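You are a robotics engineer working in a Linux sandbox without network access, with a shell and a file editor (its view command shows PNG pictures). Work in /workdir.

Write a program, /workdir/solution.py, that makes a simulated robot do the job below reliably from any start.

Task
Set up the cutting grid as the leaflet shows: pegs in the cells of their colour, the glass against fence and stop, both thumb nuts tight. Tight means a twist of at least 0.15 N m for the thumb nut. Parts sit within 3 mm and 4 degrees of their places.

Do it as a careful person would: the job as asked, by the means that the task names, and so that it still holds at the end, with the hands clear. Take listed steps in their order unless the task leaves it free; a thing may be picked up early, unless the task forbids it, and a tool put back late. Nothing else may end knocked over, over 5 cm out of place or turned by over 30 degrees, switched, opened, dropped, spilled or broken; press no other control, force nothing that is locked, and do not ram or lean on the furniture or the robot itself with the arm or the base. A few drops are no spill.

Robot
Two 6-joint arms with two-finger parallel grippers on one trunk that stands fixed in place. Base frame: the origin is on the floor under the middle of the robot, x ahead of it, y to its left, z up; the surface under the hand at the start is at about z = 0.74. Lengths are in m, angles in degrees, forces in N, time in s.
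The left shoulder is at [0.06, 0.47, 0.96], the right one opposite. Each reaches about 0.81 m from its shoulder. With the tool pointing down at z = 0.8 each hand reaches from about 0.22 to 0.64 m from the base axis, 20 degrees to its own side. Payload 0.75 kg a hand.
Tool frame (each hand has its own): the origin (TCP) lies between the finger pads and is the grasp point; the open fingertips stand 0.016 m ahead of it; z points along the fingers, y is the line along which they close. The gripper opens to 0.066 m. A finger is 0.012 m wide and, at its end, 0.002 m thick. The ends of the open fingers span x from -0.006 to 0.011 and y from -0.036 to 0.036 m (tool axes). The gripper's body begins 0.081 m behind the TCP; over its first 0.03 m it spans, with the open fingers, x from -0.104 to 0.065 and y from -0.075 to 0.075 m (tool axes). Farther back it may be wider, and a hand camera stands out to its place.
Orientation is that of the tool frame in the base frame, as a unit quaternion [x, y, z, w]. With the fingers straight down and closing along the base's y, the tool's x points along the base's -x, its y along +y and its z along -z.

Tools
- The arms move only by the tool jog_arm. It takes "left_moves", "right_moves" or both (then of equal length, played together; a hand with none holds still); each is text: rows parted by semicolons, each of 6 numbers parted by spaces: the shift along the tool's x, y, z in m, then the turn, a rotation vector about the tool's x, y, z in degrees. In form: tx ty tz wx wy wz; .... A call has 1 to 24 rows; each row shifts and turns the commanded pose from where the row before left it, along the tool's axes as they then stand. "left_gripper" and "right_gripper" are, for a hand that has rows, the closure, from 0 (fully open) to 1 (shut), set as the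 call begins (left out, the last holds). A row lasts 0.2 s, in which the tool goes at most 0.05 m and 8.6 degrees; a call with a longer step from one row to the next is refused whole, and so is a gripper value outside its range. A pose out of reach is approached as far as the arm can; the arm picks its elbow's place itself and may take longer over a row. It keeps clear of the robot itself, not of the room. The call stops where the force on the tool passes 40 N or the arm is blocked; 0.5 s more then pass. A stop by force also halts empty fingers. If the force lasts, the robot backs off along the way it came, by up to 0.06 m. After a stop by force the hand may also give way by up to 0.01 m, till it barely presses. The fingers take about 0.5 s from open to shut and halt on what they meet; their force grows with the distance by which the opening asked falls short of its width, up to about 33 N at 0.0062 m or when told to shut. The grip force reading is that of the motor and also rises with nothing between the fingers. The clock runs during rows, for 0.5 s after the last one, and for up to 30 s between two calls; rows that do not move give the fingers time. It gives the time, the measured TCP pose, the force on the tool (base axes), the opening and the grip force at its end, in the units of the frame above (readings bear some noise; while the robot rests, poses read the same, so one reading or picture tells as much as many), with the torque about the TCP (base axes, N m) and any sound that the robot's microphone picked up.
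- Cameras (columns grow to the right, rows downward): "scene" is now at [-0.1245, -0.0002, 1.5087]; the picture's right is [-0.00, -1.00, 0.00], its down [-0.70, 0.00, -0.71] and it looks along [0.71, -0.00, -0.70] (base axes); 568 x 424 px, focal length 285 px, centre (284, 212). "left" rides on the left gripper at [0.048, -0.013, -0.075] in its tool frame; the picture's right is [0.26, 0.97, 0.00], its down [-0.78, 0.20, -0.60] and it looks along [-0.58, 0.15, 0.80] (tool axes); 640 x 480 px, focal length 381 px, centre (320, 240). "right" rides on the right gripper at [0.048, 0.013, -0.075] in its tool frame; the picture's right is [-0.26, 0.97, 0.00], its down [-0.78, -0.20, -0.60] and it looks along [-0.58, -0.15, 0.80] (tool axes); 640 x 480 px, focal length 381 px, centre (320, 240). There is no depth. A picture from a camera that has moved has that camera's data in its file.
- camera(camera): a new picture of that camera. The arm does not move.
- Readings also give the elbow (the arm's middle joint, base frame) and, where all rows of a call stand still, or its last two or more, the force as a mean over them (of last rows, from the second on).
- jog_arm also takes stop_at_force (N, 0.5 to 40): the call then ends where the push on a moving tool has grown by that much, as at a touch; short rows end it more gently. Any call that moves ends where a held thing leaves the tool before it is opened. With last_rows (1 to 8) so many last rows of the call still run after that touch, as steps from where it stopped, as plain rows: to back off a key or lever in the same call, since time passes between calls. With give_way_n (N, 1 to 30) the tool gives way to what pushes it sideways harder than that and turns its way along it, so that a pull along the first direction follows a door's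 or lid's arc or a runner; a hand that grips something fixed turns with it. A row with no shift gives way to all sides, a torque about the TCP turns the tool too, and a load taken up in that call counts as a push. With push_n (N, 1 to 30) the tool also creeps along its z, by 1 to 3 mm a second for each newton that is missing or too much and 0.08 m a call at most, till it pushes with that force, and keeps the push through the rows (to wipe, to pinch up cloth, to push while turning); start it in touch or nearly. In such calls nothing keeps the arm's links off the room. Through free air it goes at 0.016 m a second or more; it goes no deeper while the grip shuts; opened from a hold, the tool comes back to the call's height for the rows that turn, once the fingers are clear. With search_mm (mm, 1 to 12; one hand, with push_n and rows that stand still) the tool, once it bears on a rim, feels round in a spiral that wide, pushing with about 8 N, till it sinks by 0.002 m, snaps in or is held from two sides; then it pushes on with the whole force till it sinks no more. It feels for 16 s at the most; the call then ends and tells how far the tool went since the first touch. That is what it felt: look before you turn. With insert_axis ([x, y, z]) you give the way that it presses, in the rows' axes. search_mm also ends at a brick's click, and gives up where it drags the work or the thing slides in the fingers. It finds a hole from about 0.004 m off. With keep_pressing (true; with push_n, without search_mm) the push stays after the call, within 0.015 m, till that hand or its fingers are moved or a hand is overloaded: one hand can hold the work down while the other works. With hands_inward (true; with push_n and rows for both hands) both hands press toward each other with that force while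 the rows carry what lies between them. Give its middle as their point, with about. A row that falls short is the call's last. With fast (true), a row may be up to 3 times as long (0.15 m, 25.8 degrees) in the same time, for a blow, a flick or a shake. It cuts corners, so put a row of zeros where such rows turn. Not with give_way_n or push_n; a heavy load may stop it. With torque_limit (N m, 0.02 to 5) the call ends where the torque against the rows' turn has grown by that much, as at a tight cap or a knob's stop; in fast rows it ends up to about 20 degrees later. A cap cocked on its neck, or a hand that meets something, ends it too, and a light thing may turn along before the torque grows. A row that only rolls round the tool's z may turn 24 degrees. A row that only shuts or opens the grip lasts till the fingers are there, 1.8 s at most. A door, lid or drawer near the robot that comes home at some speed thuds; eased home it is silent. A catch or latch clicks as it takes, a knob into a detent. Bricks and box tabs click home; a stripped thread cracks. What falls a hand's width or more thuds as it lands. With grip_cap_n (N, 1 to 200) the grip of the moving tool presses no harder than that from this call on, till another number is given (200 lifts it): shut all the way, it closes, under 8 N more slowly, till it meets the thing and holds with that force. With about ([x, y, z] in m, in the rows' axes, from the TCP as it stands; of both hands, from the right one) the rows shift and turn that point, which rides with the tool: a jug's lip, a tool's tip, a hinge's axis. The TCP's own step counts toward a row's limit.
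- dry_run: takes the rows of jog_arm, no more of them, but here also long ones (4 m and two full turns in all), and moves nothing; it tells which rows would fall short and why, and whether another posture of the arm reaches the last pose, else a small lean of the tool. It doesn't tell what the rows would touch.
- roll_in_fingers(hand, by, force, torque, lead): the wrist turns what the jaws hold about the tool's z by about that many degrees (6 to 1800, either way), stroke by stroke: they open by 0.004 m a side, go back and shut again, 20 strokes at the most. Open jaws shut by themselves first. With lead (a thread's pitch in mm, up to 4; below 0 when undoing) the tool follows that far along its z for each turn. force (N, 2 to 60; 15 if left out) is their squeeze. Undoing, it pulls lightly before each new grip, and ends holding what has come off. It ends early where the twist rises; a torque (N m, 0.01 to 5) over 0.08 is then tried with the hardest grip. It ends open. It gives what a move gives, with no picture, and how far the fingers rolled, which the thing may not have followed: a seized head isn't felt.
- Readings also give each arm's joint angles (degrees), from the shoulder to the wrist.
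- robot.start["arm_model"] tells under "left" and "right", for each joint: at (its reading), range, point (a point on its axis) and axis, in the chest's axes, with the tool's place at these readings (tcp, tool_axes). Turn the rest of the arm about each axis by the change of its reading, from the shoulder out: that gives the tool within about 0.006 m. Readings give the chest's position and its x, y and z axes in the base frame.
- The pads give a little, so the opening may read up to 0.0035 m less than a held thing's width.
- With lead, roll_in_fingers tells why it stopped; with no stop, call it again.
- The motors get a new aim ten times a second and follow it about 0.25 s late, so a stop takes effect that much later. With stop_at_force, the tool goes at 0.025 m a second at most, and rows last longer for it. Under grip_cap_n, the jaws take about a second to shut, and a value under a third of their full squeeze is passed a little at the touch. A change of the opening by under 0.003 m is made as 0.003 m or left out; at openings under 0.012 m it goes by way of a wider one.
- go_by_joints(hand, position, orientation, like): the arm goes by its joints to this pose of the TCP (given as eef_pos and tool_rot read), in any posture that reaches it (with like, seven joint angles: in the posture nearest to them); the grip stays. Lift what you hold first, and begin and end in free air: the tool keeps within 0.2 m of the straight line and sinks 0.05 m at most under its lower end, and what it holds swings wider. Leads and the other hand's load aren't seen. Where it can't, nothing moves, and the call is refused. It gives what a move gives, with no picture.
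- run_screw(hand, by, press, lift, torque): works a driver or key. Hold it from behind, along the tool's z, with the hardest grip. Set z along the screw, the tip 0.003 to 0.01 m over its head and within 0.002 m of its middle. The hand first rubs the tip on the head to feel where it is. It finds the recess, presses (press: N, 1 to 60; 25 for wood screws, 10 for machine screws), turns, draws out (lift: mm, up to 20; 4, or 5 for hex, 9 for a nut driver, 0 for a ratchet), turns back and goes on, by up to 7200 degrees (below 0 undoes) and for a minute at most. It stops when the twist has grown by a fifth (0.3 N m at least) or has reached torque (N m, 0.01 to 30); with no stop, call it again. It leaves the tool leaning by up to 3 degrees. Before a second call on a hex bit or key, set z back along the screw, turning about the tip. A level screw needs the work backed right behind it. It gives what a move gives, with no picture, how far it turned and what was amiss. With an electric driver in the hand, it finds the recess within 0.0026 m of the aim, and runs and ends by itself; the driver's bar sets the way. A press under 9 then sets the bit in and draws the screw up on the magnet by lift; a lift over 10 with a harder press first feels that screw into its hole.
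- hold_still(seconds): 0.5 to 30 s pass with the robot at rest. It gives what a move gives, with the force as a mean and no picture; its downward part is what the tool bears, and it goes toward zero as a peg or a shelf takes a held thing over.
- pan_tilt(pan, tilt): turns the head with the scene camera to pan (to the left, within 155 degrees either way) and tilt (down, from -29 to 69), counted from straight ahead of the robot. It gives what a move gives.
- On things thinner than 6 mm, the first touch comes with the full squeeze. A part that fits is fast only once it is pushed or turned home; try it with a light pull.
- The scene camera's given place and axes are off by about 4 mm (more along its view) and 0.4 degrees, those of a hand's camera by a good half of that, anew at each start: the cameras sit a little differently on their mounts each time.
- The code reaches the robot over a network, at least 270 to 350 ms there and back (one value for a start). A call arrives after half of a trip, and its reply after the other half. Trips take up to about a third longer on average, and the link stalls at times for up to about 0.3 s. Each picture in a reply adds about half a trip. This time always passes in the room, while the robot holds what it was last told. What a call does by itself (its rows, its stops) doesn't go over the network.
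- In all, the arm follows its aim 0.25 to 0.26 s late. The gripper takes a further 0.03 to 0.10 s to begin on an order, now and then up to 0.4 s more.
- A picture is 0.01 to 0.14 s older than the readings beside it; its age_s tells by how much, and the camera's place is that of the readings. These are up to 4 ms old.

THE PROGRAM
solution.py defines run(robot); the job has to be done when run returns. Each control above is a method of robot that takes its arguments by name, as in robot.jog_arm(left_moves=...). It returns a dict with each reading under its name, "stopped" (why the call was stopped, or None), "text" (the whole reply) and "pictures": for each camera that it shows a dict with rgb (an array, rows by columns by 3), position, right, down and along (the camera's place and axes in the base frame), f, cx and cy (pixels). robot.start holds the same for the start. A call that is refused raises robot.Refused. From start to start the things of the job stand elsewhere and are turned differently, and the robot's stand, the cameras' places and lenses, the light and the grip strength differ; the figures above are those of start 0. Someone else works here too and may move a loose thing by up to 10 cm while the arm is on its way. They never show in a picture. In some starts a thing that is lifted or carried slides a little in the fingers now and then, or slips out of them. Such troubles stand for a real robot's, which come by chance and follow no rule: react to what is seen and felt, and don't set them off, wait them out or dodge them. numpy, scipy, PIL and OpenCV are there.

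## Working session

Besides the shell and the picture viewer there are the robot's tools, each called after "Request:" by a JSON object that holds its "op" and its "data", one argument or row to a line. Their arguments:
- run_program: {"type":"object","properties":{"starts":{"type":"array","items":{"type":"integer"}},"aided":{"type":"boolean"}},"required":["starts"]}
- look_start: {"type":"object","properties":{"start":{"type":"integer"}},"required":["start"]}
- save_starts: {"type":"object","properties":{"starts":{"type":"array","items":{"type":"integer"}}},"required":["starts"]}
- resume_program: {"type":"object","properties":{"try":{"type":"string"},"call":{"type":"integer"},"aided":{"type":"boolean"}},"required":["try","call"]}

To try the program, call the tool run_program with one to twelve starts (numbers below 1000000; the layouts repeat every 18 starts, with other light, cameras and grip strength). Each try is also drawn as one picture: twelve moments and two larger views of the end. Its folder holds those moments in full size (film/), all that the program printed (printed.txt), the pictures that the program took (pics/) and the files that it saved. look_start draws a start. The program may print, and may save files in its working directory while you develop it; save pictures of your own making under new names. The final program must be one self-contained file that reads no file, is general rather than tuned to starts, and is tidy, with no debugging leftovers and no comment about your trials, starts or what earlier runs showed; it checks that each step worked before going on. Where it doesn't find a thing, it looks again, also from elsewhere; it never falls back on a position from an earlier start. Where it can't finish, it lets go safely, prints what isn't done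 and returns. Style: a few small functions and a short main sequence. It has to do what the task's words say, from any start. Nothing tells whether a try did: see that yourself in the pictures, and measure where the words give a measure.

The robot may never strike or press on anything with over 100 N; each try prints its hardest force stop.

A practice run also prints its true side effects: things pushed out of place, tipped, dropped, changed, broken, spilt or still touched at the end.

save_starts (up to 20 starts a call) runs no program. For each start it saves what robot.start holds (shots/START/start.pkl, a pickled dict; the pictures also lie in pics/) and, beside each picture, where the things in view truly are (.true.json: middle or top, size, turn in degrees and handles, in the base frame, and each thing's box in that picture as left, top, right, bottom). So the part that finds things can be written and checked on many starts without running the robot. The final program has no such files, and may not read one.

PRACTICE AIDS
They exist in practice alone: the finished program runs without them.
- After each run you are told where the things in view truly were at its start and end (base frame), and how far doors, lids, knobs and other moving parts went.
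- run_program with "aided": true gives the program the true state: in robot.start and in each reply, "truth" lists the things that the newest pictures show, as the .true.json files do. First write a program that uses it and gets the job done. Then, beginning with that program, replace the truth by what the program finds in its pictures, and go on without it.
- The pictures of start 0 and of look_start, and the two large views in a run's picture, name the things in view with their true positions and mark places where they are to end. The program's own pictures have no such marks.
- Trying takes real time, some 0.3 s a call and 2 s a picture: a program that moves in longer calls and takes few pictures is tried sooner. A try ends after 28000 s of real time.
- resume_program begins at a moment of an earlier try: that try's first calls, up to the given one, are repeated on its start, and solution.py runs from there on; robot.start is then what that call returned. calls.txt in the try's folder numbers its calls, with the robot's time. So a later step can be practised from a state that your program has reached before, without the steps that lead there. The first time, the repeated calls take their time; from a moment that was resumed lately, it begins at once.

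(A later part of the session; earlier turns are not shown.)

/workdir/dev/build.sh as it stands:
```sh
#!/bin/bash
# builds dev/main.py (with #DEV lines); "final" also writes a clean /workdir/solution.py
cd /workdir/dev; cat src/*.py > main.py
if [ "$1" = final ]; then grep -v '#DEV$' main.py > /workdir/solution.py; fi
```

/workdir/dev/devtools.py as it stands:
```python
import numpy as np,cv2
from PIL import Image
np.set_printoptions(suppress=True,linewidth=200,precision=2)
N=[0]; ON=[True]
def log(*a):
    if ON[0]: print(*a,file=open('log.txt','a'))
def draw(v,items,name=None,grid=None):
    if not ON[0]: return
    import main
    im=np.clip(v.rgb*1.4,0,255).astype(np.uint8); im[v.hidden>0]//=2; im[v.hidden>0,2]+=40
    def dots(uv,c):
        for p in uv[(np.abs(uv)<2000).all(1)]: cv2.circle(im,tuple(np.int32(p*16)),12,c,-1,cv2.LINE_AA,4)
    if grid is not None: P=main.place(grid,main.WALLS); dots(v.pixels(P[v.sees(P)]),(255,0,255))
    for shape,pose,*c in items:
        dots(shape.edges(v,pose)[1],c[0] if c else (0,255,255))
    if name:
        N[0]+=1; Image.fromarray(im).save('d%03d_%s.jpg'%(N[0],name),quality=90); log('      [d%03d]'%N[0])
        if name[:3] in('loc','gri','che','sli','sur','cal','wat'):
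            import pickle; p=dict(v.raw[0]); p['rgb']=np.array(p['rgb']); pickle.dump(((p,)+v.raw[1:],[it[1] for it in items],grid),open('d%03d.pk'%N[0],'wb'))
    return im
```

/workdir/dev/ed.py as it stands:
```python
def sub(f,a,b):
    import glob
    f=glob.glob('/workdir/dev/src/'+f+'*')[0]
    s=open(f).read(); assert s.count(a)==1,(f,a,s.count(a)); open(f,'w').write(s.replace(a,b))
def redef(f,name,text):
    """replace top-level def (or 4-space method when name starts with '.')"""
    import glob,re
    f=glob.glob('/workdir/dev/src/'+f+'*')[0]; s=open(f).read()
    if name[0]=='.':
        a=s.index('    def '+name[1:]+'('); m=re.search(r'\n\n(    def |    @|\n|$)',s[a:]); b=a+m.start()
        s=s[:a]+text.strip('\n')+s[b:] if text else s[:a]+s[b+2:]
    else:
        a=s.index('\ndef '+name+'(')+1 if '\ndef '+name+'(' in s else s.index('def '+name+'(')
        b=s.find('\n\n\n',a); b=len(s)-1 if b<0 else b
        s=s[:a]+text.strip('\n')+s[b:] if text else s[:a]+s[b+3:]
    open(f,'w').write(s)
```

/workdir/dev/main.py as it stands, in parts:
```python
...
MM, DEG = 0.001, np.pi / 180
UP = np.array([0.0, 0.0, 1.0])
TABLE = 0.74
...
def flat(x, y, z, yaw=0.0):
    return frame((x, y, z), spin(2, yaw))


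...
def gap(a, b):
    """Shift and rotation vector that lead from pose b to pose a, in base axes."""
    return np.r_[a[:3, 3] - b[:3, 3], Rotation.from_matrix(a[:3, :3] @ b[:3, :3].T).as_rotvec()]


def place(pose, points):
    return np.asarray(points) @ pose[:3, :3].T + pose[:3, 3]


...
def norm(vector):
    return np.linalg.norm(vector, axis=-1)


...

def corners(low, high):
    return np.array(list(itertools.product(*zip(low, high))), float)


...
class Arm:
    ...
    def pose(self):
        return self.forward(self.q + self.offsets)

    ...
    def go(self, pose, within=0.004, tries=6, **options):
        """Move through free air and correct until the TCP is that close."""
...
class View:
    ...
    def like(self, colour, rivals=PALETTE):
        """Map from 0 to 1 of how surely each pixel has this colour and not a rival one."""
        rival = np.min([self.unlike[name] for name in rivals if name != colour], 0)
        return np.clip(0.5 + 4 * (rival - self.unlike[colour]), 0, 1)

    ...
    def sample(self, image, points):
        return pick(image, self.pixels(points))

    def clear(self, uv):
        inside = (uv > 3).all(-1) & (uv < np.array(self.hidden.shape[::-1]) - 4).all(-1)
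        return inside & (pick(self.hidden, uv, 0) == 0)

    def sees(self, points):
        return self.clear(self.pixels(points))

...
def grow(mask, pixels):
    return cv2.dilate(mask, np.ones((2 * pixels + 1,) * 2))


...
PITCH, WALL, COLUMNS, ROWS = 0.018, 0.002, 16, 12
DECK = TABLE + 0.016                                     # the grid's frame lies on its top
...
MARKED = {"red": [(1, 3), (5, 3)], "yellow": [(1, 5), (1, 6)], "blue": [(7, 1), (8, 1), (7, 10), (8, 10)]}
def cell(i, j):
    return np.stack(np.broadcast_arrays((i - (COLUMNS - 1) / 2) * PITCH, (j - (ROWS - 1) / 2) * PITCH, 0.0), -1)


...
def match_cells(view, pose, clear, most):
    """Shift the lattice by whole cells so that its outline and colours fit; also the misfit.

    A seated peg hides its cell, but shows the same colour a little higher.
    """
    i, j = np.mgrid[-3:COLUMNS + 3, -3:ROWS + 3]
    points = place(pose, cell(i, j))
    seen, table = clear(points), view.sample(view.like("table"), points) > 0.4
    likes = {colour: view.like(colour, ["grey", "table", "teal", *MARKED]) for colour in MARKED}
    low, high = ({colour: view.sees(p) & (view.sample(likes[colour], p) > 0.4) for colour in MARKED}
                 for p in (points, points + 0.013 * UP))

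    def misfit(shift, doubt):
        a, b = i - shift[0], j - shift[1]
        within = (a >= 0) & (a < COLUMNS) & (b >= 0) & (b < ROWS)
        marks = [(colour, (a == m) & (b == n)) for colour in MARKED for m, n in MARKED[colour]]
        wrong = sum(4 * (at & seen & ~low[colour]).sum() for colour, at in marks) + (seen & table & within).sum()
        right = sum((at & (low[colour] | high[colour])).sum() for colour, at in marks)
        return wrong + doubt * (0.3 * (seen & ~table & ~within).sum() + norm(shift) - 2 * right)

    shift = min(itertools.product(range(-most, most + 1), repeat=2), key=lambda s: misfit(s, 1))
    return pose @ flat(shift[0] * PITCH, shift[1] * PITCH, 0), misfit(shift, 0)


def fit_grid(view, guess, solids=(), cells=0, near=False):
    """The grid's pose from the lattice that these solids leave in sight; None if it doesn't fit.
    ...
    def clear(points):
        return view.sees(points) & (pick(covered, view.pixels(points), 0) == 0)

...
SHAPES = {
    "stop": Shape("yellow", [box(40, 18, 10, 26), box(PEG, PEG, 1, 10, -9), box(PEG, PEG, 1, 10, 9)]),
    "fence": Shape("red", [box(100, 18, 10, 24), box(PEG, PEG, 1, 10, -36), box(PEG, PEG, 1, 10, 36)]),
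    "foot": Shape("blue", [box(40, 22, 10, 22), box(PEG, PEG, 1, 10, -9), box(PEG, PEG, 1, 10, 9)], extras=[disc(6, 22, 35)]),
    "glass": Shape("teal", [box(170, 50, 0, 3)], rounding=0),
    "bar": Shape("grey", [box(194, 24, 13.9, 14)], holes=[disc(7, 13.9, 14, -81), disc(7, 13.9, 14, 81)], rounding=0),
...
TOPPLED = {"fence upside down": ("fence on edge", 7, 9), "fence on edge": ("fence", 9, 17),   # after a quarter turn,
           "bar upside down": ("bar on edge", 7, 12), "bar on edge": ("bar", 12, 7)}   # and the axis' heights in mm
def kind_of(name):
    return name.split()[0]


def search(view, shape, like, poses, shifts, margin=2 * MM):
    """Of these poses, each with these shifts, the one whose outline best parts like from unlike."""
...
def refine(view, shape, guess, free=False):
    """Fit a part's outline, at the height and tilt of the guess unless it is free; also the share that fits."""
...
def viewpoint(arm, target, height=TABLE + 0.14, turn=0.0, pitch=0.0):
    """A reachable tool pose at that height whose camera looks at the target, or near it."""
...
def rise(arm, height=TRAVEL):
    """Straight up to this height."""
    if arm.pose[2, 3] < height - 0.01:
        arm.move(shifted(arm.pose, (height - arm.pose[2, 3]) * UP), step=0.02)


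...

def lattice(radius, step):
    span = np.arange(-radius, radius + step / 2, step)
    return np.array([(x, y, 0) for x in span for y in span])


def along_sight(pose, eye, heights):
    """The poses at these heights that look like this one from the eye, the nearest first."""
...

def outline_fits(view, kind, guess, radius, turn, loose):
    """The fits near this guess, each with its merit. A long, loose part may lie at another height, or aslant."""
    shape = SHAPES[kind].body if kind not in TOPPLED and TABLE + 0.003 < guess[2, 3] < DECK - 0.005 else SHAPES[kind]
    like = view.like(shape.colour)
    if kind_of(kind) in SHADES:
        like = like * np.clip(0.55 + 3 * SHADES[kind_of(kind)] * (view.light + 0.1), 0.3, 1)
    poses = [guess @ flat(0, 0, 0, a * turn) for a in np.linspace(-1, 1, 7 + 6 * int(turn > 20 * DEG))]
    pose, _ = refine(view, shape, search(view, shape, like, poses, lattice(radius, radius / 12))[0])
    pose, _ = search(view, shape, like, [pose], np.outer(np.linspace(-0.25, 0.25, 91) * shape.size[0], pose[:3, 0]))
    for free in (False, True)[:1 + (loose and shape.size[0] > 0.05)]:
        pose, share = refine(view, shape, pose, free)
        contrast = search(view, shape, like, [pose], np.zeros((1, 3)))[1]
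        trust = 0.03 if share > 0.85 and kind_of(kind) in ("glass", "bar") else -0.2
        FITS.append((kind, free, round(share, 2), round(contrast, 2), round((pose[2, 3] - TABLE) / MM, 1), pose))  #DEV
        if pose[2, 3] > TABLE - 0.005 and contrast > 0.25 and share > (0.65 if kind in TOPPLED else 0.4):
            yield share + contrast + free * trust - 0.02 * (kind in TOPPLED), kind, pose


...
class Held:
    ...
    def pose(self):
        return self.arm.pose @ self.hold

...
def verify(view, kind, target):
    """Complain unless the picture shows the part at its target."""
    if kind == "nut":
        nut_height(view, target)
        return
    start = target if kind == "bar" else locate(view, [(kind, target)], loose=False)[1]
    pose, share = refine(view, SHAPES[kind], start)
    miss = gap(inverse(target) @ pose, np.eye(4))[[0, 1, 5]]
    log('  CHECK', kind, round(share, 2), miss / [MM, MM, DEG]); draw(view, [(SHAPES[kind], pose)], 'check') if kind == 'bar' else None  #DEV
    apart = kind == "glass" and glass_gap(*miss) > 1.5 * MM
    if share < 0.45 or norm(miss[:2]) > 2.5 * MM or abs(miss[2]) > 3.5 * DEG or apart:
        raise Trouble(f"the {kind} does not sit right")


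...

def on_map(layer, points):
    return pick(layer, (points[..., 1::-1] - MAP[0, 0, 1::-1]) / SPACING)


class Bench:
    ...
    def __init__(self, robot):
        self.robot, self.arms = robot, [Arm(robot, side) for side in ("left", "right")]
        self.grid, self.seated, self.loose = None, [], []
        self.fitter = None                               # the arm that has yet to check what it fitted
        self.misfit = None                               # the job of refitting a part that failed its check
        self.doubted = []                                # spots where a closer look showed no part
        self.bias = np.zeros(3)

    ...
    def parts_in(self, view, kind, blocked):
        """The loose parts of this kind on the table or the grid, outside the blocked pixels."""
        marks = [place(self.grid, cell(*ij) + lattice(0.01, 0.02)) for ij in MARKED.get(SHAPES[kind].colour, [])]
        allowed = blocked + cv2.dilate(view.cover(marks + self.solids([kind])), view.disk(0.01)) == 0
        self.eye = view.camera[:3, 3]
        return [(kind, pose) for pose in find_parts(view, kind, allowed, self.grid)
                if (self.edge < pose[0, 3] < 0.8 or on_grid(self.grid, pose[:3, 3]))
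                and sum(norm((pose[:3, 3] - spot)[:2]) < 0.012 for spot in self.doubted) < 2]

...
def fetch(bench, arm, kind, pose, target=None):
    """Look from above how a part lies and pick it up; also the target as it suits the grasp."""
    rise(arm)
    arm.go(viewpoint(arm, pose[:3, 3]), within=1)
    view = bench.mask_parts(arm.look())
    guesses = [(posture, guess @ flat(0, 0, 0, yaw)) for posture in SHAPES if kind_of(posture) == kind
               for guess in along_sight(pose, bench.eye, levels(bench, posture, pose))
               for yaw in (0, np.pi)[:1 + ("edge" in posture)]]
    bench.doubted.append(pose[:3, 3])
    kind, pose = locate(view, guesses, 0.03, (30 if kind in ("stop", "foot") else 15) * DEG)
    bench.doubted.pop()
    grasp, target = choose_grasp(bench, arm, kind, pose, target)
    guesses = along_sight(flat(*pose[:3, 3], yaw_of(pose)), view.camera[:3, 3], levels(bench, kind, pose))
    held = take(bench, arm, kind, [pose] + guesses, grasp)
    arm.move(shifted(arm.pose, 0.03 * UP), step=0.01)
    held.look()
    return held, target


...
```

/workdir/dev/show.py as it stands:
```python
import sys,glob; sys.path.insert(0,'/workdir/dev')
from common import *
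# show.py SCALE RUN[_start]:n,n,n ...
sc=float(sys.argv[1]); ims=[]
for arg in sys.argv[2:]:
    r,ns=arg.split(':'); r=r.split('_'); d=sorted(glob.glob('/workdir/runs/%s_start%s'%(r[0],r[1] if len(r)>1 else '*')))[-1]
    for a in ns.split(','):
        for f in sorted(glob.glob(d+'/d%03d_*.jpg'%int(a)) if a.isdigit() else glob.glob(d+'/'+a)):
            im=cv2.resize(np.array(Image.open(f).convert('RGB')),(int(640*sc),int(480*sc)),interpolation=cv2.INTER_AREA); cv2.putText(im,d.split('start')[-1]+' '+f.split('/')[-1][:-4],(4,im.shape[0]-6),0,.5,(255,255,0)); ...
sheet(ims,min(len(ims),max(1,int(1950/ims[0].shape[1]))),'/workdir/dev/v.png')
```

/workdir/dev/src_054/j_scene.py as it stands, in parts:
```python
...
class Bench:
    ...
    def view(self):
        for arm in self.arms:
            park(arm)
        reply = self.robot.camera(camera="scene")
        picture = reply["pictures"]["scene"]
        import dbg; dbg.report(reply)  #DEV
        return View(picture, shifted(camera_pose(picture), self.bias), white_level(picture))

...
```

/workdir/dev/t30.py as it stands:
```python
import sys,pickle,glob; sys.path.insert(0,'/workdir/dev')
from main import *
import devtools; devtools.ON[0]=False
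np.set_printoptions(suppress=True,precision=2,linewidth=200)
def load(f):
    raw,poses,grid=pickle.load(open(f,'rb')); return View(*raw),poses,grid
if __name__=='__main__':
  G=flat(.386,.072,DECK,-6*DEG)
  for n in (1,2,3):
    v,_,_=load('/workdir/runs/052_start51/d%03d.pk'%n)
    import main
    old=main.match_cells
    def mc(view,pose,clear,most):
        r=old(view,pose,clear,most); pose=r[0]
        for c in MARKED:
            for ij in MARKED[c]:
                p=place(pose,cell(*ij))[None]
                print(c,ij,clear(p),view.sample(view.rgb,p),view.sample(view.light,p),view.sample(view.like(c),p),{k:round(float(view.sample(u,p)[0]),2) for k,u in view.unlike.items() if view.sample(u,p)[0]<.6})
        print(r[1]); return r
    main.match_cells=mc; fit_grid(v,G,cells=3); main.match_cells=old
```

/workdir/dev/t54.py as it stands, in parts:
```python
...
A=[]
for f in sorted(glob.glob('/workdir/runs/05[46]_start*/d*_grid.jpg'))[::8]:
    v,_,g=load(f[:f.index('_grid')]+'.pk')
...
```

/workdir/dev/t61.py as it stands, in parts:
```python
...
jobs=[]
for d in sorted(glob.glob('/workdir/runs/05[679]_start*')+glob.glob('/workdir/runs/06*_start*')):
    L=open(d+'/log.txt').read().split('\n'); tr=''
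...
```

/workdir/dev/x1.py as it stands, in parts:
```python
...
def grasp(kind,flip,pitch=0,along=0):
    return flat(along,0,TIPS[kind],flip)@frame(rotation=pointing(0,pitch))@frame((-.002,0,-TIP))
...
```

```bash
cd /workdir/dev; cp src_061/*.py src/; cat > /tmp/x.py <<'EOF'
from ed import *
sub('g','''        contrast = search(view, shape, like, [pose], np.zeros((1, 3)))[1]
''','''        contrast = search(view, shape, like, [pose], np.zeros((1, 3)))[1]
        cover = view.cover([place(pose, solid) for solid in shape.solids])
        spill = np.mean(like[grow(cover, 7) > grow(cover, 2)] > 0.8) if kind_of(kind) == "fence" and cover.any() else 0
''')
sub('g',"FITS.append((kind, free, round(share, 2), round(contrast, 2),","FITS.append((kind, free, round(share, 2), round(contrast - 2 * spill, 2),")
sub('g',"yield share + contrast + free * trust","yield share + contrast - 2 * spill + free * trust")
EOF
PYTHONPATH=. python /tmp/x.py; ./build.sh; time OMP_NUM_THREADS=1 python t61.py fence; grep -E "TRUTH|DROP|locate|\[d0(0|1)" /workdir/runs/057_start127/log.txt | head -24 | cut -c1-150
```

```text
 46 48 [-0.02  0.05  0.26]
edge 49 51 [0.16 0.24 0.43]
upside 27 28 [-0.09  0.03  0.09]
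056_start100/d033.pk 0 fence False 1.0 0.98 0.0 | fence upside down True 0.95 0.99 -5.0 0.04 0.6
056_start108/d014.pk 0 fence False 0.99 0.99 0.0 | fence upside down True 0.97 0.99 -2.8 0.02 0.6
056_start109/d003.pk 0 fence False 0.97 0.93 -0.0 | fence upside down True 0.93 0.95 -0.6 0.02 0.6
057_start127/d003.pk 0 fence False 0.96 0.94 -0.0 | fence upside down True 0.95 0.97 2.9 -0.02 0.6
057_start127/d008.pk 0 fence upside down False 0.98 0.98 -0.0 | fence True 0.91 0.96 -1.3 0.09 0.8
057_start127/d012.pk 0 fence upside down False 0.98 0.98 -0.0 | fence True 0.97 0.96 -1.6 0.03 0.6
057_start127/d066.pk 180 fence upside down False 0.84 0.97 -0.0 | fence True 0.86 0.95 -6.9 0.0 2.4
057_start127/d070.pk 180 fence upside down False 0.81 0.97 -0.0 | fence True 0.91 0.96 -9.1 -0.09 2.1
057_start130/d018.pk 0 fence False 0.72 0.58 -0.0 | fence upside down True 0.7 0.56 -0.4 0.04 0.6
057_start130/d045.pk 180 fence upside down False 0.86 0.95 -0.0 | fence True 0.83 0.93 -1.3 0.05 0.6
057_start130/d070.pk 180 fence upside down False 0.85 0.66 16.0 | fence True 0.68 0.8 20.7 0.03 1.4
057_start130/d080.pk 180 fence upside down False 0.92 0.95 -0.0 | fence True 0.89 0.94 -2.0 0.04 0.6
057_start130/d098.pk 180 fence upside down False 0.86 0.95 -0.0 | fence True 0.85 0.94 -1.9 0.02 0.5
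057_start130/d126.pk 180 fence False 0.69 0.8 16.0 | fence upside down True 0.76 0.69 16.9 0.04 1.5
057_start130/d132.pk 180 fence upside down False 0.85 0.95 -0.0 | fence True 0.81 0.94 -1.3 0.05 0.6
061_start143/d023.pk 95 fence False 0.86 -0.07 16.0 | fence upside down True 0.84 -0.05 13.6 0.0 1.2
061_start143/d050.pk 90 fence False 0.99 0.01 6.0 | fence upside down True 0.87 -0.14 0.1 0.27 1.3
time 0.6 2.4
TRUTH grid(430 106 12)
TRUTH grid(430 106 12)
      [d001]
      [d002]
  locate fence 0.94 0.96 [ 5.14 -2.45 -0.   -0.    0.   -0.67] z -0.0
      [d003]
  locate fence 1.0 0.99 [-0.12 -1.04  0.    0.    0.   -0.07] z -0.0
      [d004]
      [d005]
DROP fence 0.54
      [d006]
      [d007]
  locate fence 0.85 0.85 [3.49 4.46 0.   0.   0.   0.76] z 0.0
      [d008]
  locate fence 0.93 0.86 [-3.34 -3.5  -0.    0.   -0.    0.12] z 0.0
      [d009]
      [d010]
      [d011]
  locate fence 0.96 0.97 [ 0.48  4.12 -1.62  0.66  1.6   0.49] z -1.6
      [d012]
  locate fence 0.99 0.71 [ 3.02 -2.74 -3.52 -0.05  3.35  1.09] z -5.1
      [d013]
      [d014]
      [d015]
real	1m5.537s
user	1m57.686s
sys	0m2.080s
```

```bash
cd /workdir/dev; cp src_061/*.py src/; cat > /tmp/x.py <<'EOF'
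from ed import *
sub('g','''def outline_fits(''','''def spill(view, shape, pose, like):
    """Share of the band around a fitted part that has the part's colour all the same."""
    cover = view.cover([place(pose, solid) for solid in shape.solids])
    band = grow(cover, 7) > grow(cover, 2)
    return np.sum(like[band] > 0.8) / max(band.sum(), 1)


def outline_fits(''')
sub('g','''        trust = 0.03 if share > 0.85 and kind_of(kind) in ("glass", "bar") else -0.2
''','''        trust = 0.03 if share > 0.85 and kind_of(kind) in ("glass", "bar") else -0.2
        doubt = 0.02 * (kind in TOPPLED) + 2 * (kind_of(kind) == "fence") * spill(view, shape, pose, like)
''')
sub('g',"FITS.append((kind, free, round(share, 2), round(contrast, 2),","FITS.append((kind, free, round(float(share), 2), round(float(contrast - doubt), 2),")
sub('g',"round((pose[2, 3] - TABLE) / MM, 1), pose))","round(float(pose[2, 3] - TABLE) / MM, 1), pose))")
sub('g',"yield share + contrast + free * trust - 0.02 * (kind in TOPPLED), kind, pose","yield share + contrast + free * trust - doubt, kind, pose")
sub('j','''        self.doubted = []                                # spots where a closer look showed no part
''','''        self.visited, self.doubted = [], []              # spots that got a closer look, and showed no part then
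''')
sub('j','''                and sum(norm((pose[:3, 3] - spot)[:2]) < 0.012 for spot in self.doubted) < 2]''','''                and times_at(self.doubted, pose) < 3]''')
sub('j','''def on_map(''','''def times_at(spots, pose):
    return sum(norm((pose - spot)[:2, 3]) < 0.012 for spot in spots)


def on_map(''')
sub('k','''    """Look from above how a part lies and pick it up; also the target as it suits the grasp."""
    rise(arm)
    arm.go(viewpoint(arm, pose[:3, 3]), within=1)
''','''    """Look how a part lies, from another side each time, and pick it up; also the target as it suits the grasp."""
    rise(arm)
    arm.go(viewpoint(arm, pose[:3, 3], turn=(0, 30, -30)[times_at(bench.visited, pose) % 3] * DEG), within=1)
    bench.visited.append(pose)
''')
sub('k',"    bench.doubted.append(pose[:3, 3])\n","    bench.doubted.append(pose)\n")
EOF
PYTHONPATH=. python /tmp/x.py; ./build.sh; cat dbg.py; cat stub.py
```

```text
"""dev helpers: keep every view, draw fits"""
import sys,pickle,os; sys.path.insert(0,'/workdir/dev')
import main
from main import *
from PIL import Image
np.set_printoptions(suppress=True,linewidth=200,precision=2)
U=np.array([MM]*3+[DEG]*3)
NAME={'squaring fence':'fence','glass stop':'stop','bar foot':'foot','long teal glass strip':'glass','guide bar':'bar','thumb nut':'nut','waffle cutting grid':'grid','strip rest':'rest','cutting grid leaflet':'leaflet'}
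def tpose(t):
    k=NAME[t['name']]
    return k,flat(*t['centre'][:2],t['foot_top_z'][k=='grid'],(t['yaw']+(90 if k in('stop','bar') else 0))*DEG)
N=[0]
def draw(v,items,name=None,grid=None):
    im=np.clip(v.rgb*1.4,0,255).astype(np.uint8); im[v.hidden>0]//=2; im[v.hidden>0,2]+=40
    def dots(uv,c):
        for p in uv[(np.abs(uv)<2000).all(1)]: cv2.circle(im,tuple(np.int32(p*16)),12,c,-1,cv2.LINE_AA,4)
    if grid is not None: P=place(grid,WALLS); dots(v.pixels(P[v.sees(P)]),(255,0,255))
    for shape,pose,*c in items:
        pts,n,r,rim=shape.edges(v,pose); dots(v.pixels(place(pose,pts)),c[0] if c else (0,255,255))
    if name:
        N[0]+=1; Image.fromarray(im).save('d%03d_%s.jpg'%(N[0],name),quality=90)
    return im
def savecal(arms,grid,path): pickle.dump(([(a.offsets,a.mount,a.play) for a in arms],grid),open(path,'wb'))
def loadcal(arms,path):
    c,grid=pickle.load(open(path,'rb'))
    for a,x in zip(arms,c): a.offsets,a.mount,a.play=x
    return grid
from devtools import log
LAST=[None]
def report(reply):
    if 'truth' not in reply: return
    TT=[t for t in reply['truth'] if t['name'] in NAME]; T=[tpose(t) for t in TT]; g=[p for k,p in T if k=='grid']
    if not g: return
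    out=[]
    for (k,p),t in zip(T,TT):
        r=inverse(g[0])@p
        if k=='grid': out.append('grid(%.0f %.0f %.0f)'%(p[0,3]/MM,p[1,3]/MM,yaw_of(p)/DEG))
        elif k not in('leaflet',) and (abs(r[:2,3])<GRID_HALF).all(): out.append('%s[%.0f %.0f %.0f %.0f]'%(k,*r[:3,3]/MM,wrap(yaw_of(r),np.pi/2)/DEG))
        if t['tilt']>2 and k!='leaflet': out.append('TILT %s %s at %s'%(k,t['tilt'],t['centre']))
    log('TRUTH',*out)
def save(bench,stage):
    r=bench.robot; bench.robot=None
    for a in bench.arms: a.robot=None
    pickle.dump(bench,open('%s.pkl'%stage[0].split()[0],'wb')); bench.robot=r
    for a in bench.arms: a.robot=r
    log('SAVED',stage,'t',r.hold_still(seconds=.5)['t'])
def load(robot,name):
    s=pickle.load(open(name,'rb')); s.robot=robot
    for a in s.arms: a.robot=robot
    return s
import sys; sys.path.insert(0,'/workdir/dev')
from main import run
```

```bash
cd /workdir/dev; echo '{"seed":4,"drops":{"fence":2,"bar":4},"fit":0.0,"stages":4,"roll":30}' > h1.json; printf "import sys; sys.path.insert(0,'/workdir/dev')\nfrom h1 import run\n" > /workdir/solution.py
```

```text
(no output)
```

Request:
{"op": "run_program", "data": {
  "starts": [144,145],
  "aided": true
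}}

```text
start 144: the program ran to its end; ended at 1564 s after 752 calls; force stops 0; side effects: none; picture: runs/062_start144/film.png
truly, at the start (base frame, m): waffle cutting grid middle [0.442, 0.059, 0.748], turned -89.0 degrees; squaring fence middle [0.465, 0.409, 0.752], turned 10.0 degrees; glass stop middle [0.401, 0.3, 0.753], turned 136.0 degrees; bar foot middle [0.291, 0.423, 0.757], turned 175.0 degrees; bar foot middle [0.347, -0.175, 0.757], turned -10.0 degrees; long teal glass strip middle [0.567, 0.329, 0.759], turned -92.0 degrees; guide bar middle [0.464, -0.308, 0.747], turned -58.0 degrees; thumb nut middle [0.53, -0.143, 0.748], turned -130.0 degrees; thumb nut middle [0.587, -0.15, 0.748], turned -90.0 degrees; strip rest middle [0.567, 0.329, 0.749], turned -92.0 degrees; cutting grid leaflet middle [0.749, 0.125, 0.873], turned -81.0 degrees
truly, at the end (base frame, m): waffle cutting grid middle [0.339, 0.003, 0.748], turned -88.0 degrees; squaring fence middle [0.29, 0.082, 0.758], turned -88.0 degrees; glass stop middle [0.333, 0.12, 0.759], turned 92.0 degrees; bar foot middle [0.42, 0.006, 0.763], turned 92.0 degrees; bar foot middle [0.258, -0.001, 0.763], turned 92.0 degrees; long teal glass strip middle [0.327, 0.025, 0.757], turned -88.0 degrees; guide bar middle [0.34, 0.002, 0.767], turned 92.0 degrees; thumb nut middle [0.53, -0.143, 0.748], turned -130.0 degrees; thumb nut middle [0.587, -0.15, 0.748], turned -90.0 degrees
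all recovered

start 145: the program ran to its end; ended at 1827 s after 881 calls; force stops 0; side effects: none; picture: runs/062_start145/film.png
truly, at the start (base frame, m): waffle cutting grid middle [0.43, 0.106, 0.748], turned 12.0 degrees; squaring fence middle [0.331, 0.502, 0.752], turned -127.0 degrees; glass stop middle [0.421, 0.283, 0.753], turned 5.0 degrees; bar foot middle [0.341, 0.317, 0.757], turned 174.0 degrees; bar foot middle [0.525, -0.126, 0.757], turned -7.0 degrees; long teal glass strip middle [0.561, 0.396, 0.759], turned -89.0 degrees; guide bar middle [0.607, -0.231, 0.747], turned -128.0 degrees; thumb nut middle [0.593, -0.116, 0.748], turned -26.0 degrees; thumb nut middle [0.39, -0.097, 0.748], turned 145.0 degrees
truly, at the end (base frame, m): waffle cutting grid middle [0.377, -0.025, 0.748], turned 13.0 degrees; squaring fence middle [0.309, -0.088, 0.758], turned 14.0 degrees; glass stop middle [0.263, -0.052, 0.759], turned 13.0 degrees; bar foot middle [0.359, 0.054, 0.763], turned -167.0 degrees; bar foot middle [0.396, -0.104, 0.763], turned 13.0 degrees; long teal glass strip middle [0.358, -0.041, 0.757], turned 12.0 degrees; guide bar middle [0.378, -0.024, 0.767], turned -167.0 degrees; thumb nut middle [0.593, -0.116, 0.748], turned -26.0 degrees; thumb nut middle [0.418, -0.47, 0.748], turned 90.0 degrees; strip rest middle [0.561, 0.396, 0.749], turned -89.0 degrees
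all recovered
```

```bash
cd /workdir/dev; for s in 144 145; do echo == $s; grep -E 'TRUTH|turn over|TROUBLE|DROP|RECOV|UNSEAT|STUCK' /workdir/runs/062_start$s/log.txt | grep -v 'test drop' | sed -E 's/(stop|foot|nut|glass)\[[^]]*\]//g' | uniq | cut -c1-150; done
```

```text
== 144
TRUTH grid(442 59 -89)
TROUBLE the stop has slipped in the fingers 
TRUTH grid(442 59 -89)
TROUBLE the stop has slipped in the fingers 
TRUTH grid(442 59 -89)
TRUTH grid(444 57 -89) 
DROP fence 0.73
TRUTH grid(444 57 -89) fence[-129 -42 -16 26] TILT fence 11 at [0.4, 0.185, 0.761] 
RECOVERED fence fails 0
DROP fence 0.87
TRUTH grid(444 57 -89) fence[-74 -57 0 -35] 
RECOVERED fence fails 0
TRUTH grid(444 55 -89) fence[-81 -46 -10 0] 
TRUTH grid(337 51 -89) fence[-81 -46 -10 0] 
TROUBLE the foot has slipped in the fingers 
TRUTH grid(337 51 -89) fence[-81 -46 -10 0] 
TRUTH grid(337 51 -89) fence[-81 -46 -10 0]  
TRUTH grid(337 51 -89) fence[-81 -46 -10 0]   
TRUTH grid(334 56 -89) fence[-81 -46 -10 0]    
TRUTH grid(333 -53 -87) fence[-81 -45 -10 -1]    
DROP bar 0.4
TRUTH grid(333 -53 -87) fence[-81 -45 -10 -1]    
RECOVERED bar fails 0
DROP bar 0.99
TRUTH grid(333 -53 -87) fence[-81 -45 -10 -1]     bar[-1 0 8 0] TILT bar 44 at [0.333, -0.052, 0.777]
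TROUBLE the fingers did not get the bar 
TRUTH grid(333 -53 -87) fence[-81 -45 -10 -1]     bar[12 -2 4 -10]
RECOVERED bar fails 1
DROP bar 0.4
TRUTH grid(333 -53 -87) fence[-81 -45 -10 -1]     TILT bar 90 at [0.358, -0.22, 0.752]
===== turn over bar on edge [0.4 0.1] -75 [  73.93   64.21   64.05 -110.39   66.17   42.6 ] [-46.07  38.64  66.41  -0.    74.95  28.93]
TRUTH grid(333 -53 -87) fence[-81 -45 -10 -1]    
TRUTH grid(339 3 -88) fence[-81 -46 -10 0]    
RECOVERED bar fails 0
DROP bar 0.61
TRUTH grid(339 3 -88) fence[-81 -46 -10 0]     bar[-63 90 -6 -30] TILT bar 5 at [0.427, 0.069, 0.765]
RECOVERED bar fails 0
TRUTH grid(339 3 -88) fence[-81 -46 -10 0]     bar[1 1 4 -0]
== 145
TRUTH grid(430 106 12)
DROP fence 0.5
TRUTH grid(430 106 12) fence[51 96 0 42] TILT fence 90 at [0.46, 0.211, 0.765]
===== turn over fence on edge [ 0.32 -0.1 ] 150 [ -47.17   64.41   61.28 -100.02   76.39   36.89] [ 50.52  33.59  73.06   0.    73.35 -99.48]
TRUTH grid(430 106 12)
TRUTH grid(378 49 12)
TROUBLE the grid is not where it was seen 
TRUTH grid(378 49 12)
TROUBLE the grid is not where it was seen 
TRUTH grid(378 49 12)
TROUBLE the fence is not where it was seen 
TRUTH grid(378 49 12)
TROUBLE the grid is not where it was seen 
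TRUTH grid(378 49 12)
TROUBLE the grid is not where it was seen 
TRUTH grid(378 49 12)
RECOVERED fence fails 5
DROP fence 0.36
TRUTH grid(378 49 12) TILT fence 89 at [0.439, -0.082, 0.759]
TROUBLE the grid is not where it was seen 
TRUTH grid(378 49 12) TILT fence 89 at [0.439, -0.082, 0.759]
===== turn over fence on edge [0.32 0.1 ] 30 [ 47.05  64.32  61.47 100.24  76.14 -37.04] [-50.35  33.64  72.99   0.    73.37 -80.35]
TRUTH grid(378 49 12)
RECOVERED fence fails 1
TRUTH grid(380 49 12) fence[-81 -45 -10 0]
TRUTH grid(381 48 13) fence[-81 -45 -10 0] 
TROUBLE the foot does not sit right 
TRUTH grid(381 46 13) fence[-81 -44 -10 -1]  
TROUBLE the grid is not where it was seen 
TRUTH grid(379 42 12) fence[-81 -45 -10 0] 
TROUBLE the foot does not sit right 
TRUTH grid(380 43 12) fence[-81 -45 -10 0]  
TRUTH grid(381 43 12) fence[-81 -45 -10 0]  
TRUTH grid(381 43 12) fence[-81 -44 -10 0]   
TRUTH grid(380 42 12) fence[-80 -45 -10 0]    
TRUTH grid(377 -26 13) fence[-80 -45 -10 1]    
DROP bar 0.94
TRUTH grid(377 -26 13) fence[-80 -45 -10 1]    bar[-14 -9 -4 12] TILT bar 20 at [0.365, -0.038, 0.772]
RECOVERED bar fails 0
DROP bar 0.78
TRUTH grid(377 -26 13) fence[-80 -45 -10 1]     bar[29 -44 -1 14]
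TROUBLE the bar has slipped in the fingers 
TRUTH grid(377 -26 13) fence[-80 -45 -10 1]    
RECOVERED bar fails 1
DROP bar 0.98
TRUTH grid(377 -26 13) fence[-80 -45 -10 1]     bar[28 -3 3 -1] TILT bar 3 at [0.405, -0.023, 0.767]
RECOVERED bar fails 0
DROP bar 0.56
TRUTH grid(377 -26 13) fence[-80 -45 -10 1]     TILT bar 12 at [0.371, -0.165, 0.758]
RECOVERED bar fails 0
TRUTH grid(377 -25 13) fence[-80 -46 -10 1]     bar[1 1 4 -0]
```

```bash
cd /workdir/dev; for n in 1 2 3 4 5 6; do W=140 ./lx 062 145 'TROUBLE the grid' 3 0 $n; echo; done; W=160 ./lx 062 145 'TROUBLE the foot' 10 0 1; echo; W=160 ./lx 062 145 'TROUBLE the foot' 10 0 2;  W=160 ./lx 062 145 'TROUBLE the fence is' 4 0 1
```

```text
  scene nut [(array([ 0.59, -0.12]), 1.67), (array([ 0.39, -0.1 ]), 1.56)] [d016]
===== job fence right [ 0.42 -0.47] [ 0.31 -0.01]
   grid fit 845 855 misfit 8.0 [ 1.2 -1.4  0.1 -0.  -0.1  0.1] [d017]
TROUBLE the grid is not where it was seen 

  scene nut [(array([ 0.59, -0.12]), 1.66), (array([ 0.39, -0.1 ]), 1.58)] [d018]
===== job fence right [ 0.42 -0.47] [ 0.31 -0.01]
   grid fit 833 846 misfit 8.0 [ 1.2 -1.4  0.2 -0.  -0.   0.1] [d019]
TROUBLE the grid is not where it was seen 

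  scene nut [(array([ 0.59, -0.12]), 1.66), (array([ 0.39, -0.1 ]), 1.57)] [d024]
===== job fence right [ 0.38 -0.42] [ 0.31 -0.01]
   grid fit 850 861 misfit 8.0 [-0.3 -0.2  0.1 -0.   0.   0. ] [d025]
TROUBLE the grid is not where it was seen 

  scene nut [(array([ 0.59, -0.12]), 1.67), (array([ 0.39, -0.1 ]), 1.58)] [d026]
===== job fence right [ 0.38 -0.42] [ 0.31 -0.01]
   grid fit 849 859 misfit 8.0 [-0.1  0.   0.3 -0.  -0.   0. ] [d027]
TROUBLE the grid is not where it was seen 

  scene nut [(array([ 0.59, -0.12]), 1.67), (array([ 0.41, -0.07]), 1.45)] [d033]
===== job fence right [ 0.44 -0.08] [ 0.31 -0.01]
   grid fit 829 841 misfit 8.0 [-0.1  0.2 -0.2  0.  -0.   0. ] [d034]
TROUBLE the grid is not where it was seen 

  in hand foot 0.0209 -1.16
  in hand foot 0.0209 0.91
   grid fit 180 184 misfit 0.0 [-2.3 -4.2 -0.4 -0.   0.1 -0.9]
TROUBLE the grid is not where it was seen 

   grid fit 152 175 misfit 0.0 [ 0.2  0.2 -0.1 -0.  -0.   0. ]
  miss [ 0.71 -0.89  1.74 -0.42  0.01 -0.26] [-1.6 -3.9  1.6] [d073]
   circled [ 1.44  1.06  7.46  0.7  -0.27  0.47] [1.4 0.7 3.3]
   press 8.2 [-0.2  1.1  5.9]
   circled [ 1.87  1.78  2.23  0.89 -0.42  0.36] [-4.6 -6.7  2.6]
   press 3.0 [-4.5 -5.5  4.4]
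   press 2.9 [-5.5 -7.7  8.5]
   grid fit 749 749 misfit 0.0 [ 0.2 -1.8  0.2  0.  -0.1 -0.1] [d074]
  locate foot False 0.95 0.98 5.9 [ 0.49  0.7  -0.   -0.    0.    0.32] [d075]
  CHECK foot 0.81 [2.91 0.61 0.06]
TROUBLE the foot does not sit right 

  in hand foot 0.0209 0.0
   grid fit 148 149 misfit 0.0 [ 0.   0.1  0.   0.  -0.  -0. ]
  miss [-0.64 -0.38 -1.61  0.03 -0.12  0.08] [-1.4 -1.1  2.3] [d090]
   circled [ 0.93  0.51  7.11 -0.1  -0.7   0.11] [-11.4 -13.9   1.8]
   press 8.3 [-0.3  0.8  4.4]
   press 4.5 [0.  0.6 3.6]
   press 3.4 [-6.  -7.6  8.1]
   grid fit 754 754 misfit 0.0 [ 1.8  1.   0.3  0.1 -0.1  0.3] [d091]
  locate foot False 0.91 0.98 5.9 [ 0.56  0.76 -0.   -0.    0.   -0.01] [d092]
  CHECK foot 0.72 [ 2.83  0.65 -0.23]
TROUBLE the foot does not sit right 
   grid fit 828 840 misfit 4.0 [ 1.4 -1.4 -0.  -0.  -0.   0.1] [d021]
  locate fence False 0.99 0.96 -0.0 [ 3.01  1.26 -0.    0.    0.    0.2 ] ('fence upside down', True, 0.9, 0.89, -1.9) [d022]
  grasp 0.5 along -0.014 pitch 0 [ -0.01  34.58 109.52   0.    35.9   -0.21] [62.33 56.6  64.2  -0.04 59.18 49.99] 0.11
  no fit ('fence', False, 0.0, 0.0, 0.0) ('fence', True, 0.0, 0.0, 0.0) [d023]
TROUBLE the fence is not where it was seen 
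```

```bash
cd /workdir/dev; python show.py 1 062_145:17,75,23
```

```text
(no output)
```

View /workdir/dev/v.png

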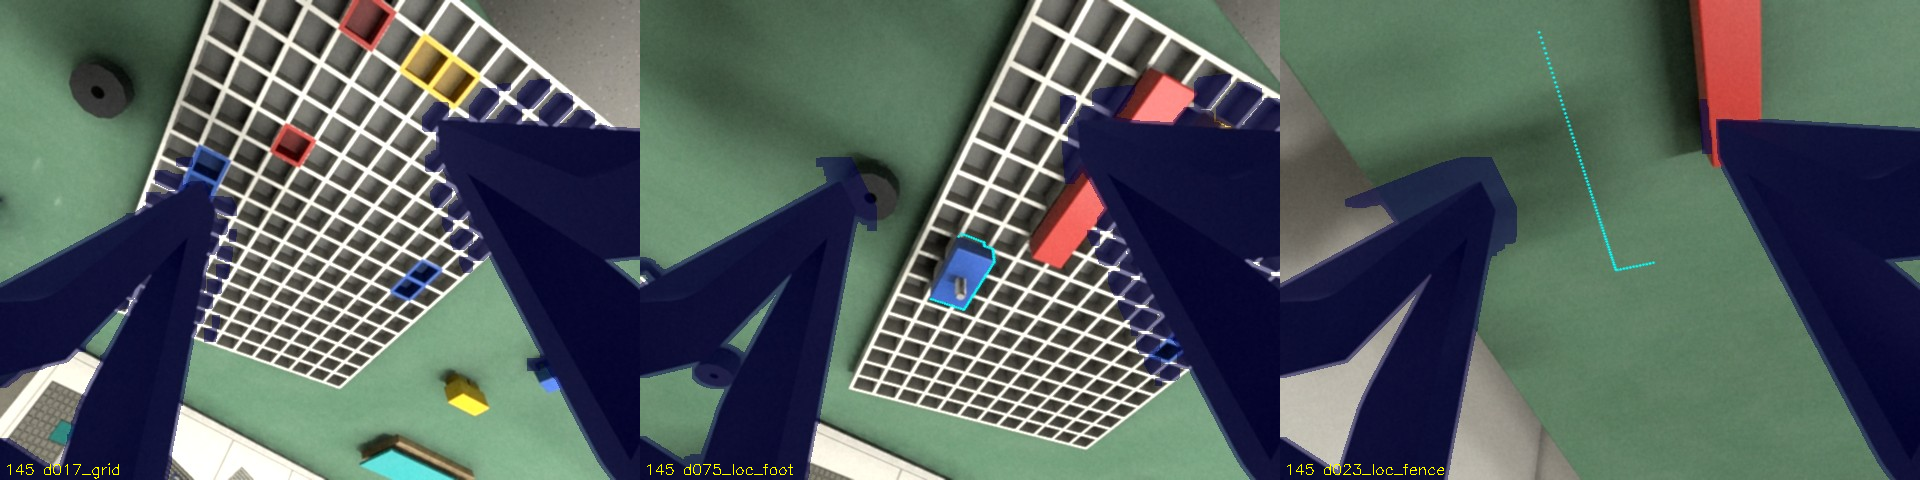

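```bash
cd /workdir/dev; grep -n -A14 "^def verify" solution_055.py; cat > t64.py <<'EOF'
from t30 import *
import main
for n in (17,25,34):
    v,_,_=load('/workdir/runs/062_start145/d%03d.pk'%n)
    old=main.match_cells
    def mc(view,pose,clear,most):
        r=old(view,pose,clear,most); pose=r[0]
        for c in MARKED:
            for ij in MARKED[c]:
                p=place(pose,cell(*ij))[None]
                print(c,ij,clear(p),view.sample(view.rgb,p),view.sample(view.light,p),{k:round(float(view.sample(u,p)[0]),2) for k,u in view.unlike.items() if view.sample(u,p)[0]<.8})
        print(r[1]); return r
    main.match_cells=mc; fit_grid(v,flat(.378,.049,DECK,12*DEG),cells=1); main.match_cells=old
EOF
python t64.py
```

```text
1041:def verify(view, kind, target):
1042-    """Complain unless the picture shows the part at its target."""
1043-    if kind == "nut":
1044-        nut_height(view, target)
1045-        return
1046-    pose, share = refine(view, SHAPES[kind], target) if kind == "bar" else (locate(view, kind, [target], 0.008, 3 * DEG), 1)
1047-    miss = gap(inverse(target) @ pose, np.eye(4))[[0, 1, 5]]
1048-    if share < 0.5 or norm(miss[:2]) > 2.5 * MM or abs(miss[2]) > 3.5 * DEG or (kind == "glass" and glass_gap(*miss) > 1.3 * MM):
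1049-        raise Trouble(f"the {kind} does not sit right")
1050-
1051-
1052-def finish(bench):
1053-    """Check the part that was fitted last, and tighten it if it is a nut."""
1054-    name, arm = bench.seated[-1], bench.fitter
1055-
red (1, 3) [ True] [[81.44 48.24 46.04]] [-0.47] {'table': 0.75, 'grey': 0.46, 'wood': 0.4, 'red': 0.45}
red (5, 3) [ True] [[75.25 35.25 33.27]] [-0.67] {'grey': 0.65, 'wood': 0.51, 'red': 0.26}
yellow (1, 5) [ True] [[102.72  85.84  52.49]] [-0.19] {'table': 0.49, 'grey': 0.44, 'wood': 0.13, 'yellow': 0.5}
yellow (1, 6) [ True] [[87.52 72.4  43.63]] [-0.35] {'table': 0.49, 'grey': 0.44, 'wood': 0.12, 'red': 0.8, 'yellow': 0.49}
blue (7, 1) [ True] [[27.46 37.53 63.73]] [-0.76] {'table': 0.67, 'grey': 0.55, 'blue': 0.13}
blue (8, 1) [False] [[31.75 32.04 28.87]] [-0.98] {'table': 0.29, 'grey': 0.05, 'wood': 0.43, 'blue': 0.69}
blue (7, 10) [ True] [[ 3.78  7.16 27.35]] [-1.75] {'blue': 0.38}
blue (8, 10) [ True] [[ 2.03  5.48 26.91]] [-1.82] {'blue': 0.45}
8.0
red (1, 3) [ True] [[79.65 45.98 45.52]] [-0.49] {'table': 0.78, 'grey': 0.48, 'wood': 0.43, 'red': 0.44}
red (5, 3) [ True] [[73.69 34.89 34.77]] [-0.67] {'grey': 0.64, 'wood': 0.53, 'red': 0.29}
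yellow (1, 5) [ True] [[105.12  86.85  52.97]] [-0.18] {'table': 0.5, 'grey': 0.44, 'wood': 0.12, 'red': 0.79, 'yellow': 0.49}
yellow (1, 6) [ True] [[88.4  72.47 44.37]] [-0.34] {'table': 0.5, 'grey': 0.43, 'wood': 0.11, 'red': 0.79, 'yellow': 0.51}
blue (7, 1) [ True] [[26.58 35.92 62.29]] [-0.78] {'table': 0.69, 'grey': 0.56, 'blue': 0.13}
blue (8, 1) [False] [[31.13 31.07 29.29]] [-0.99] {'table': 0.32, 'grey': 0.01, 'wood': 0.45, 'blue': 0.66}
blue (7, 10) [ True] [[ 2.53  5.59 26.41]] [-1.82] {'blue': 0.45}
blue (8, 10) [ True] [[ 3.29  7.33 26.63]] [-1.75] {'blue': 0.32}
8.0
red (1, 3) [ True] [[72.43 41.73 40.58]] [-0.58] {'table': 0.77, 'grey': 0.48, 'wood': 0.42, 'red': 0.44}
red (5, 3) [ True] [[71.87 32.97 32.46]] [-0.71] {'grey': 0.66, 'wood': 0.54, 'red': 0.26}
yellow (1, 5) [ True] [[97.49 80.23 48.4 ]] [-0.25] {'table': 0.5, 'grey': 0.45, 'wood': 0.12, 'red': 0.79, 'yellow': 0.49}
yellow (1, 6) [ True] [[87.25 71.89 43.24]] [-0.35] {'table': 0.5, 'grey': 0.44, 'wood': 0.12, 'red': 0.8, 'yellow': 0.49}
blue (7, 1) [ True] [[25.18 34.98 59.03]] [-0.82] {'table': 0.66, 'grey': 0.55, 'blue': 0.12}
blue (8, 1) [False] [[28.84 29.21 26.08]] [-1.06] {'table': 0.29, 'grey': 0.06, 'wood': 0.43, 'blue': 0.69}
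blue (7, 10) [ True] [[ 3.2   5.68 24.82]] [-1.81] {'blue': 0.41}
blue (8, 10) [ True] [[ 2.8   5.57 23.23]] [-1.85] {'blue': 0.38}
8.0
```

```bash
cd /workdir/dev; cat > t65.py <<'EOF'
from t30 import *
import main,random
from multiprocessing import Pool
def job(f):
    v,_,g=load(f)
    if g is None: return []
    i,j=np.mgrid[0:COLUMNS,0:ROWS]; P=place(g,cell(i,j)); out=[]
    seen=v.sees(P)
    for c in MARKED:
        like=v.like(c,["grey","table","teal",*MARKED])
        A=v.sample(like,P)
        B=v.sample(like,place(g,cell(i,j)[:,:,None]+lattice(.005,.005))).max(-1)
        for ij in MARKED[c]:
            if seen[ij]: out.append((c,1,A[ij],B[ij],f))
        m=seen.copy()
        for ij in MARKED[c]: m[ij]=False
        out.append((c,0,(A[m]>.4).sum(),(B[m]>.4).sum(),f))
    return out
fs=[]
for d in sorted(glob.glob('/workdir/runs/05[6-9]_start*')+glob.glob('/workdir/runs/06*_start*')):
    g=sorted(glob.glob(d+'/d*_grid.jpg'))[:2]; fs+=[f.replace('_grid.jpg','.pk') for f in g]
with Pool(2) as P: R=sum(P.map(job,fs),[])
for c in MARKED:
    M=np.array([r[2:4] for r in R if r[0]==c and r[1]]); N=np.array([r[2:4] for r in R if r[0]==c and not r[1]])
    print(c,len(M),np.quantile(M,[0,.02,.05,.1,.25],axis=0).T,'false',N.mean(0))
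print([(r[0],round(r[2],2),round(r[3],2),r[4][14:]) for r in R if r[1] and r[3]<.6])
EOF
OMP_NUM_THREADS=1 python t65.py
```

```text
red 126 [[0.52 0.85 1.   1.   1.  ]
 [1.   1.   1.   1.   1.  ]] false [0.78 1.53]
yellow 129 [[0. 1. 1. 1. 1.]
 [0. 1. 1. 1. 1.]] false [0.16 0.65]
blue 227 [[0.68 1.   1.   1.   1.  ]
 [1.   1.   1.   1.   1.  ]] false [0. 0.]
[('yellow', np.float32(0.0), np.float32(0.0), '057_start123/d007.pk')]
```

```bash
cd /workdir/dev; cat > /tmp/x.py <<'EOF'
from ed import *
sub('d','''    low, high = ({colour: view.sees(p) & (view.sample(likes[colour], p) > 0.4) for colour in MARKED}
                 for p in (points, points + 0.013 * UP))
''','''    patches = place(pose, cell(i, j)[:, :, None] + lattice(0.004, 0.004))
    low, high = ({colour: (view.sees(p) & (view.sample(likes[colour], p) > 0.5)).any(-1) for colour in MARKED}
                 for p in (patches, patches[:, :, 4:5] + 0.013 * UP))
''')
sub('g','''def lattice(radius, step):
    span = np.arange(-radius, radius + step / 2, step)
    return np.array([(x, y, 0) for x in span for y in span])


''','')
sub('a','''def corners(low, high):''','''def lattice(radius, step):
    span = np.arange(-radius, radius + step / 2, step)
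    return np.array([(x, y, 0) for x in span for y in span])


def corners(low, high):''')
sub('i',"    pose, share = refine(view, SHAPES[kind], start)","    pose, share = refine(view, SHAPES[kind].body, start)")
EOF
PYTHONPATH=. python /tmp/x.py; ./build.sh; python t64.py | grep -v '(' ; cat > t66.py <<'EOF'
# grid fits from shifted guesses on stored views: right cell every time?
from t30 import *
import main
from multiprocessing import Pool
def job(f):
    v,_,g=load(f)
    if g is None: return []
    out=[]
    rng=np.random.default_rng(1)
    for k in range(2):
        p=fit_grid(v,g@flat(*rng.uniform(-.04,.04,2),0,rng.uniform(-4,4)*DEG),cells=3)
        out.append((f[14:],None if p is None else round(float(norm(gap(p,g)[:2]))/MM)))
    return out
fs=[]
for d in sorted(glob.glob('/workdir/runs/05[6-9]_start*')+glob.glob('/workdir/runs/06*_start*')):
    g=sorted(glob.glob(d+'/d*_grid.jpg'))[:1]; fs+=[f.replace('_grid.jpg','.pk') for f in g]
with Pool(2) as P: R=sum(P.map(job,fs),[])
print(len(R),[r for r in R if r[1] is None or r[1]>1])
EOF
OMP_NUM_THREADS=1 python t66.py; grep -h "CHECK" /workdir/runs/06[0-2]_*/log.txt | grep -v nut | awk '{print $2,$3}' | sort | uniq -c | awk '{a[$2]=a[$2]" "$3"x"$1} END{for(k in a) print k,a[k]}'
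```

```text
0.0
0.0
0.0
68 []
fence  0.7x1 0.72x1 1x10
foot  0.67x1 0.7x1 0.72x1 0.76x1 0.79x1 0.81x1 1x20
glass  0.95x1 0.98x1 1x44
stop  0.75x1 0.79x1 0.81x1 1x10
bar  0.81x1 0.92x1 0.94x3 0.95x2 0.96x1 0.97x2
```

```bash
cd /workdir/dev; grep -v '#DEV$' main.py | awk 'length>120 {print NR": "length": "$0}'; grep -v '#DEV$' main.py | wc; python -m pyflakes <(grep -v '#DEV$' main.py) 2>&1 | head
```

```text
541: 126:     "foot": Shape("blue", [box(40, 22, 10, 22), box(PEG, PEG, 1, 10, -9), box(PEG, PEG, 1, 10, 9)], extras=[disc(6, 22, 35)]),
547: 121:     "bar on edge": Shape("grey", [box(122, 14, 23.9, 24), *(box(36, 6, 23.9, 24, x, 4) for x in (-79, 79))], rounding=0),
945: 123:     held.arm.go(held.tool_for(bench.grid @ target, max(TRAVEL - held.tool_for(bench.grid @ target)[2, 3], 0.05)), within=1)
1291: 121: OFFSETS = {"fence": (-14, -30), "glass": (-10, 10, -25, 25, -40, 40), "bar": (0, -20, 20, -40, 40),   # mm off the middle
1310: 125:             if (options := [(name, pose, arm) for kind, pose in bench.loose if kind == kind_of(name) for arm in bench.arms])]
   1540    9991   75630
python3.13: No module named pyflakes
```

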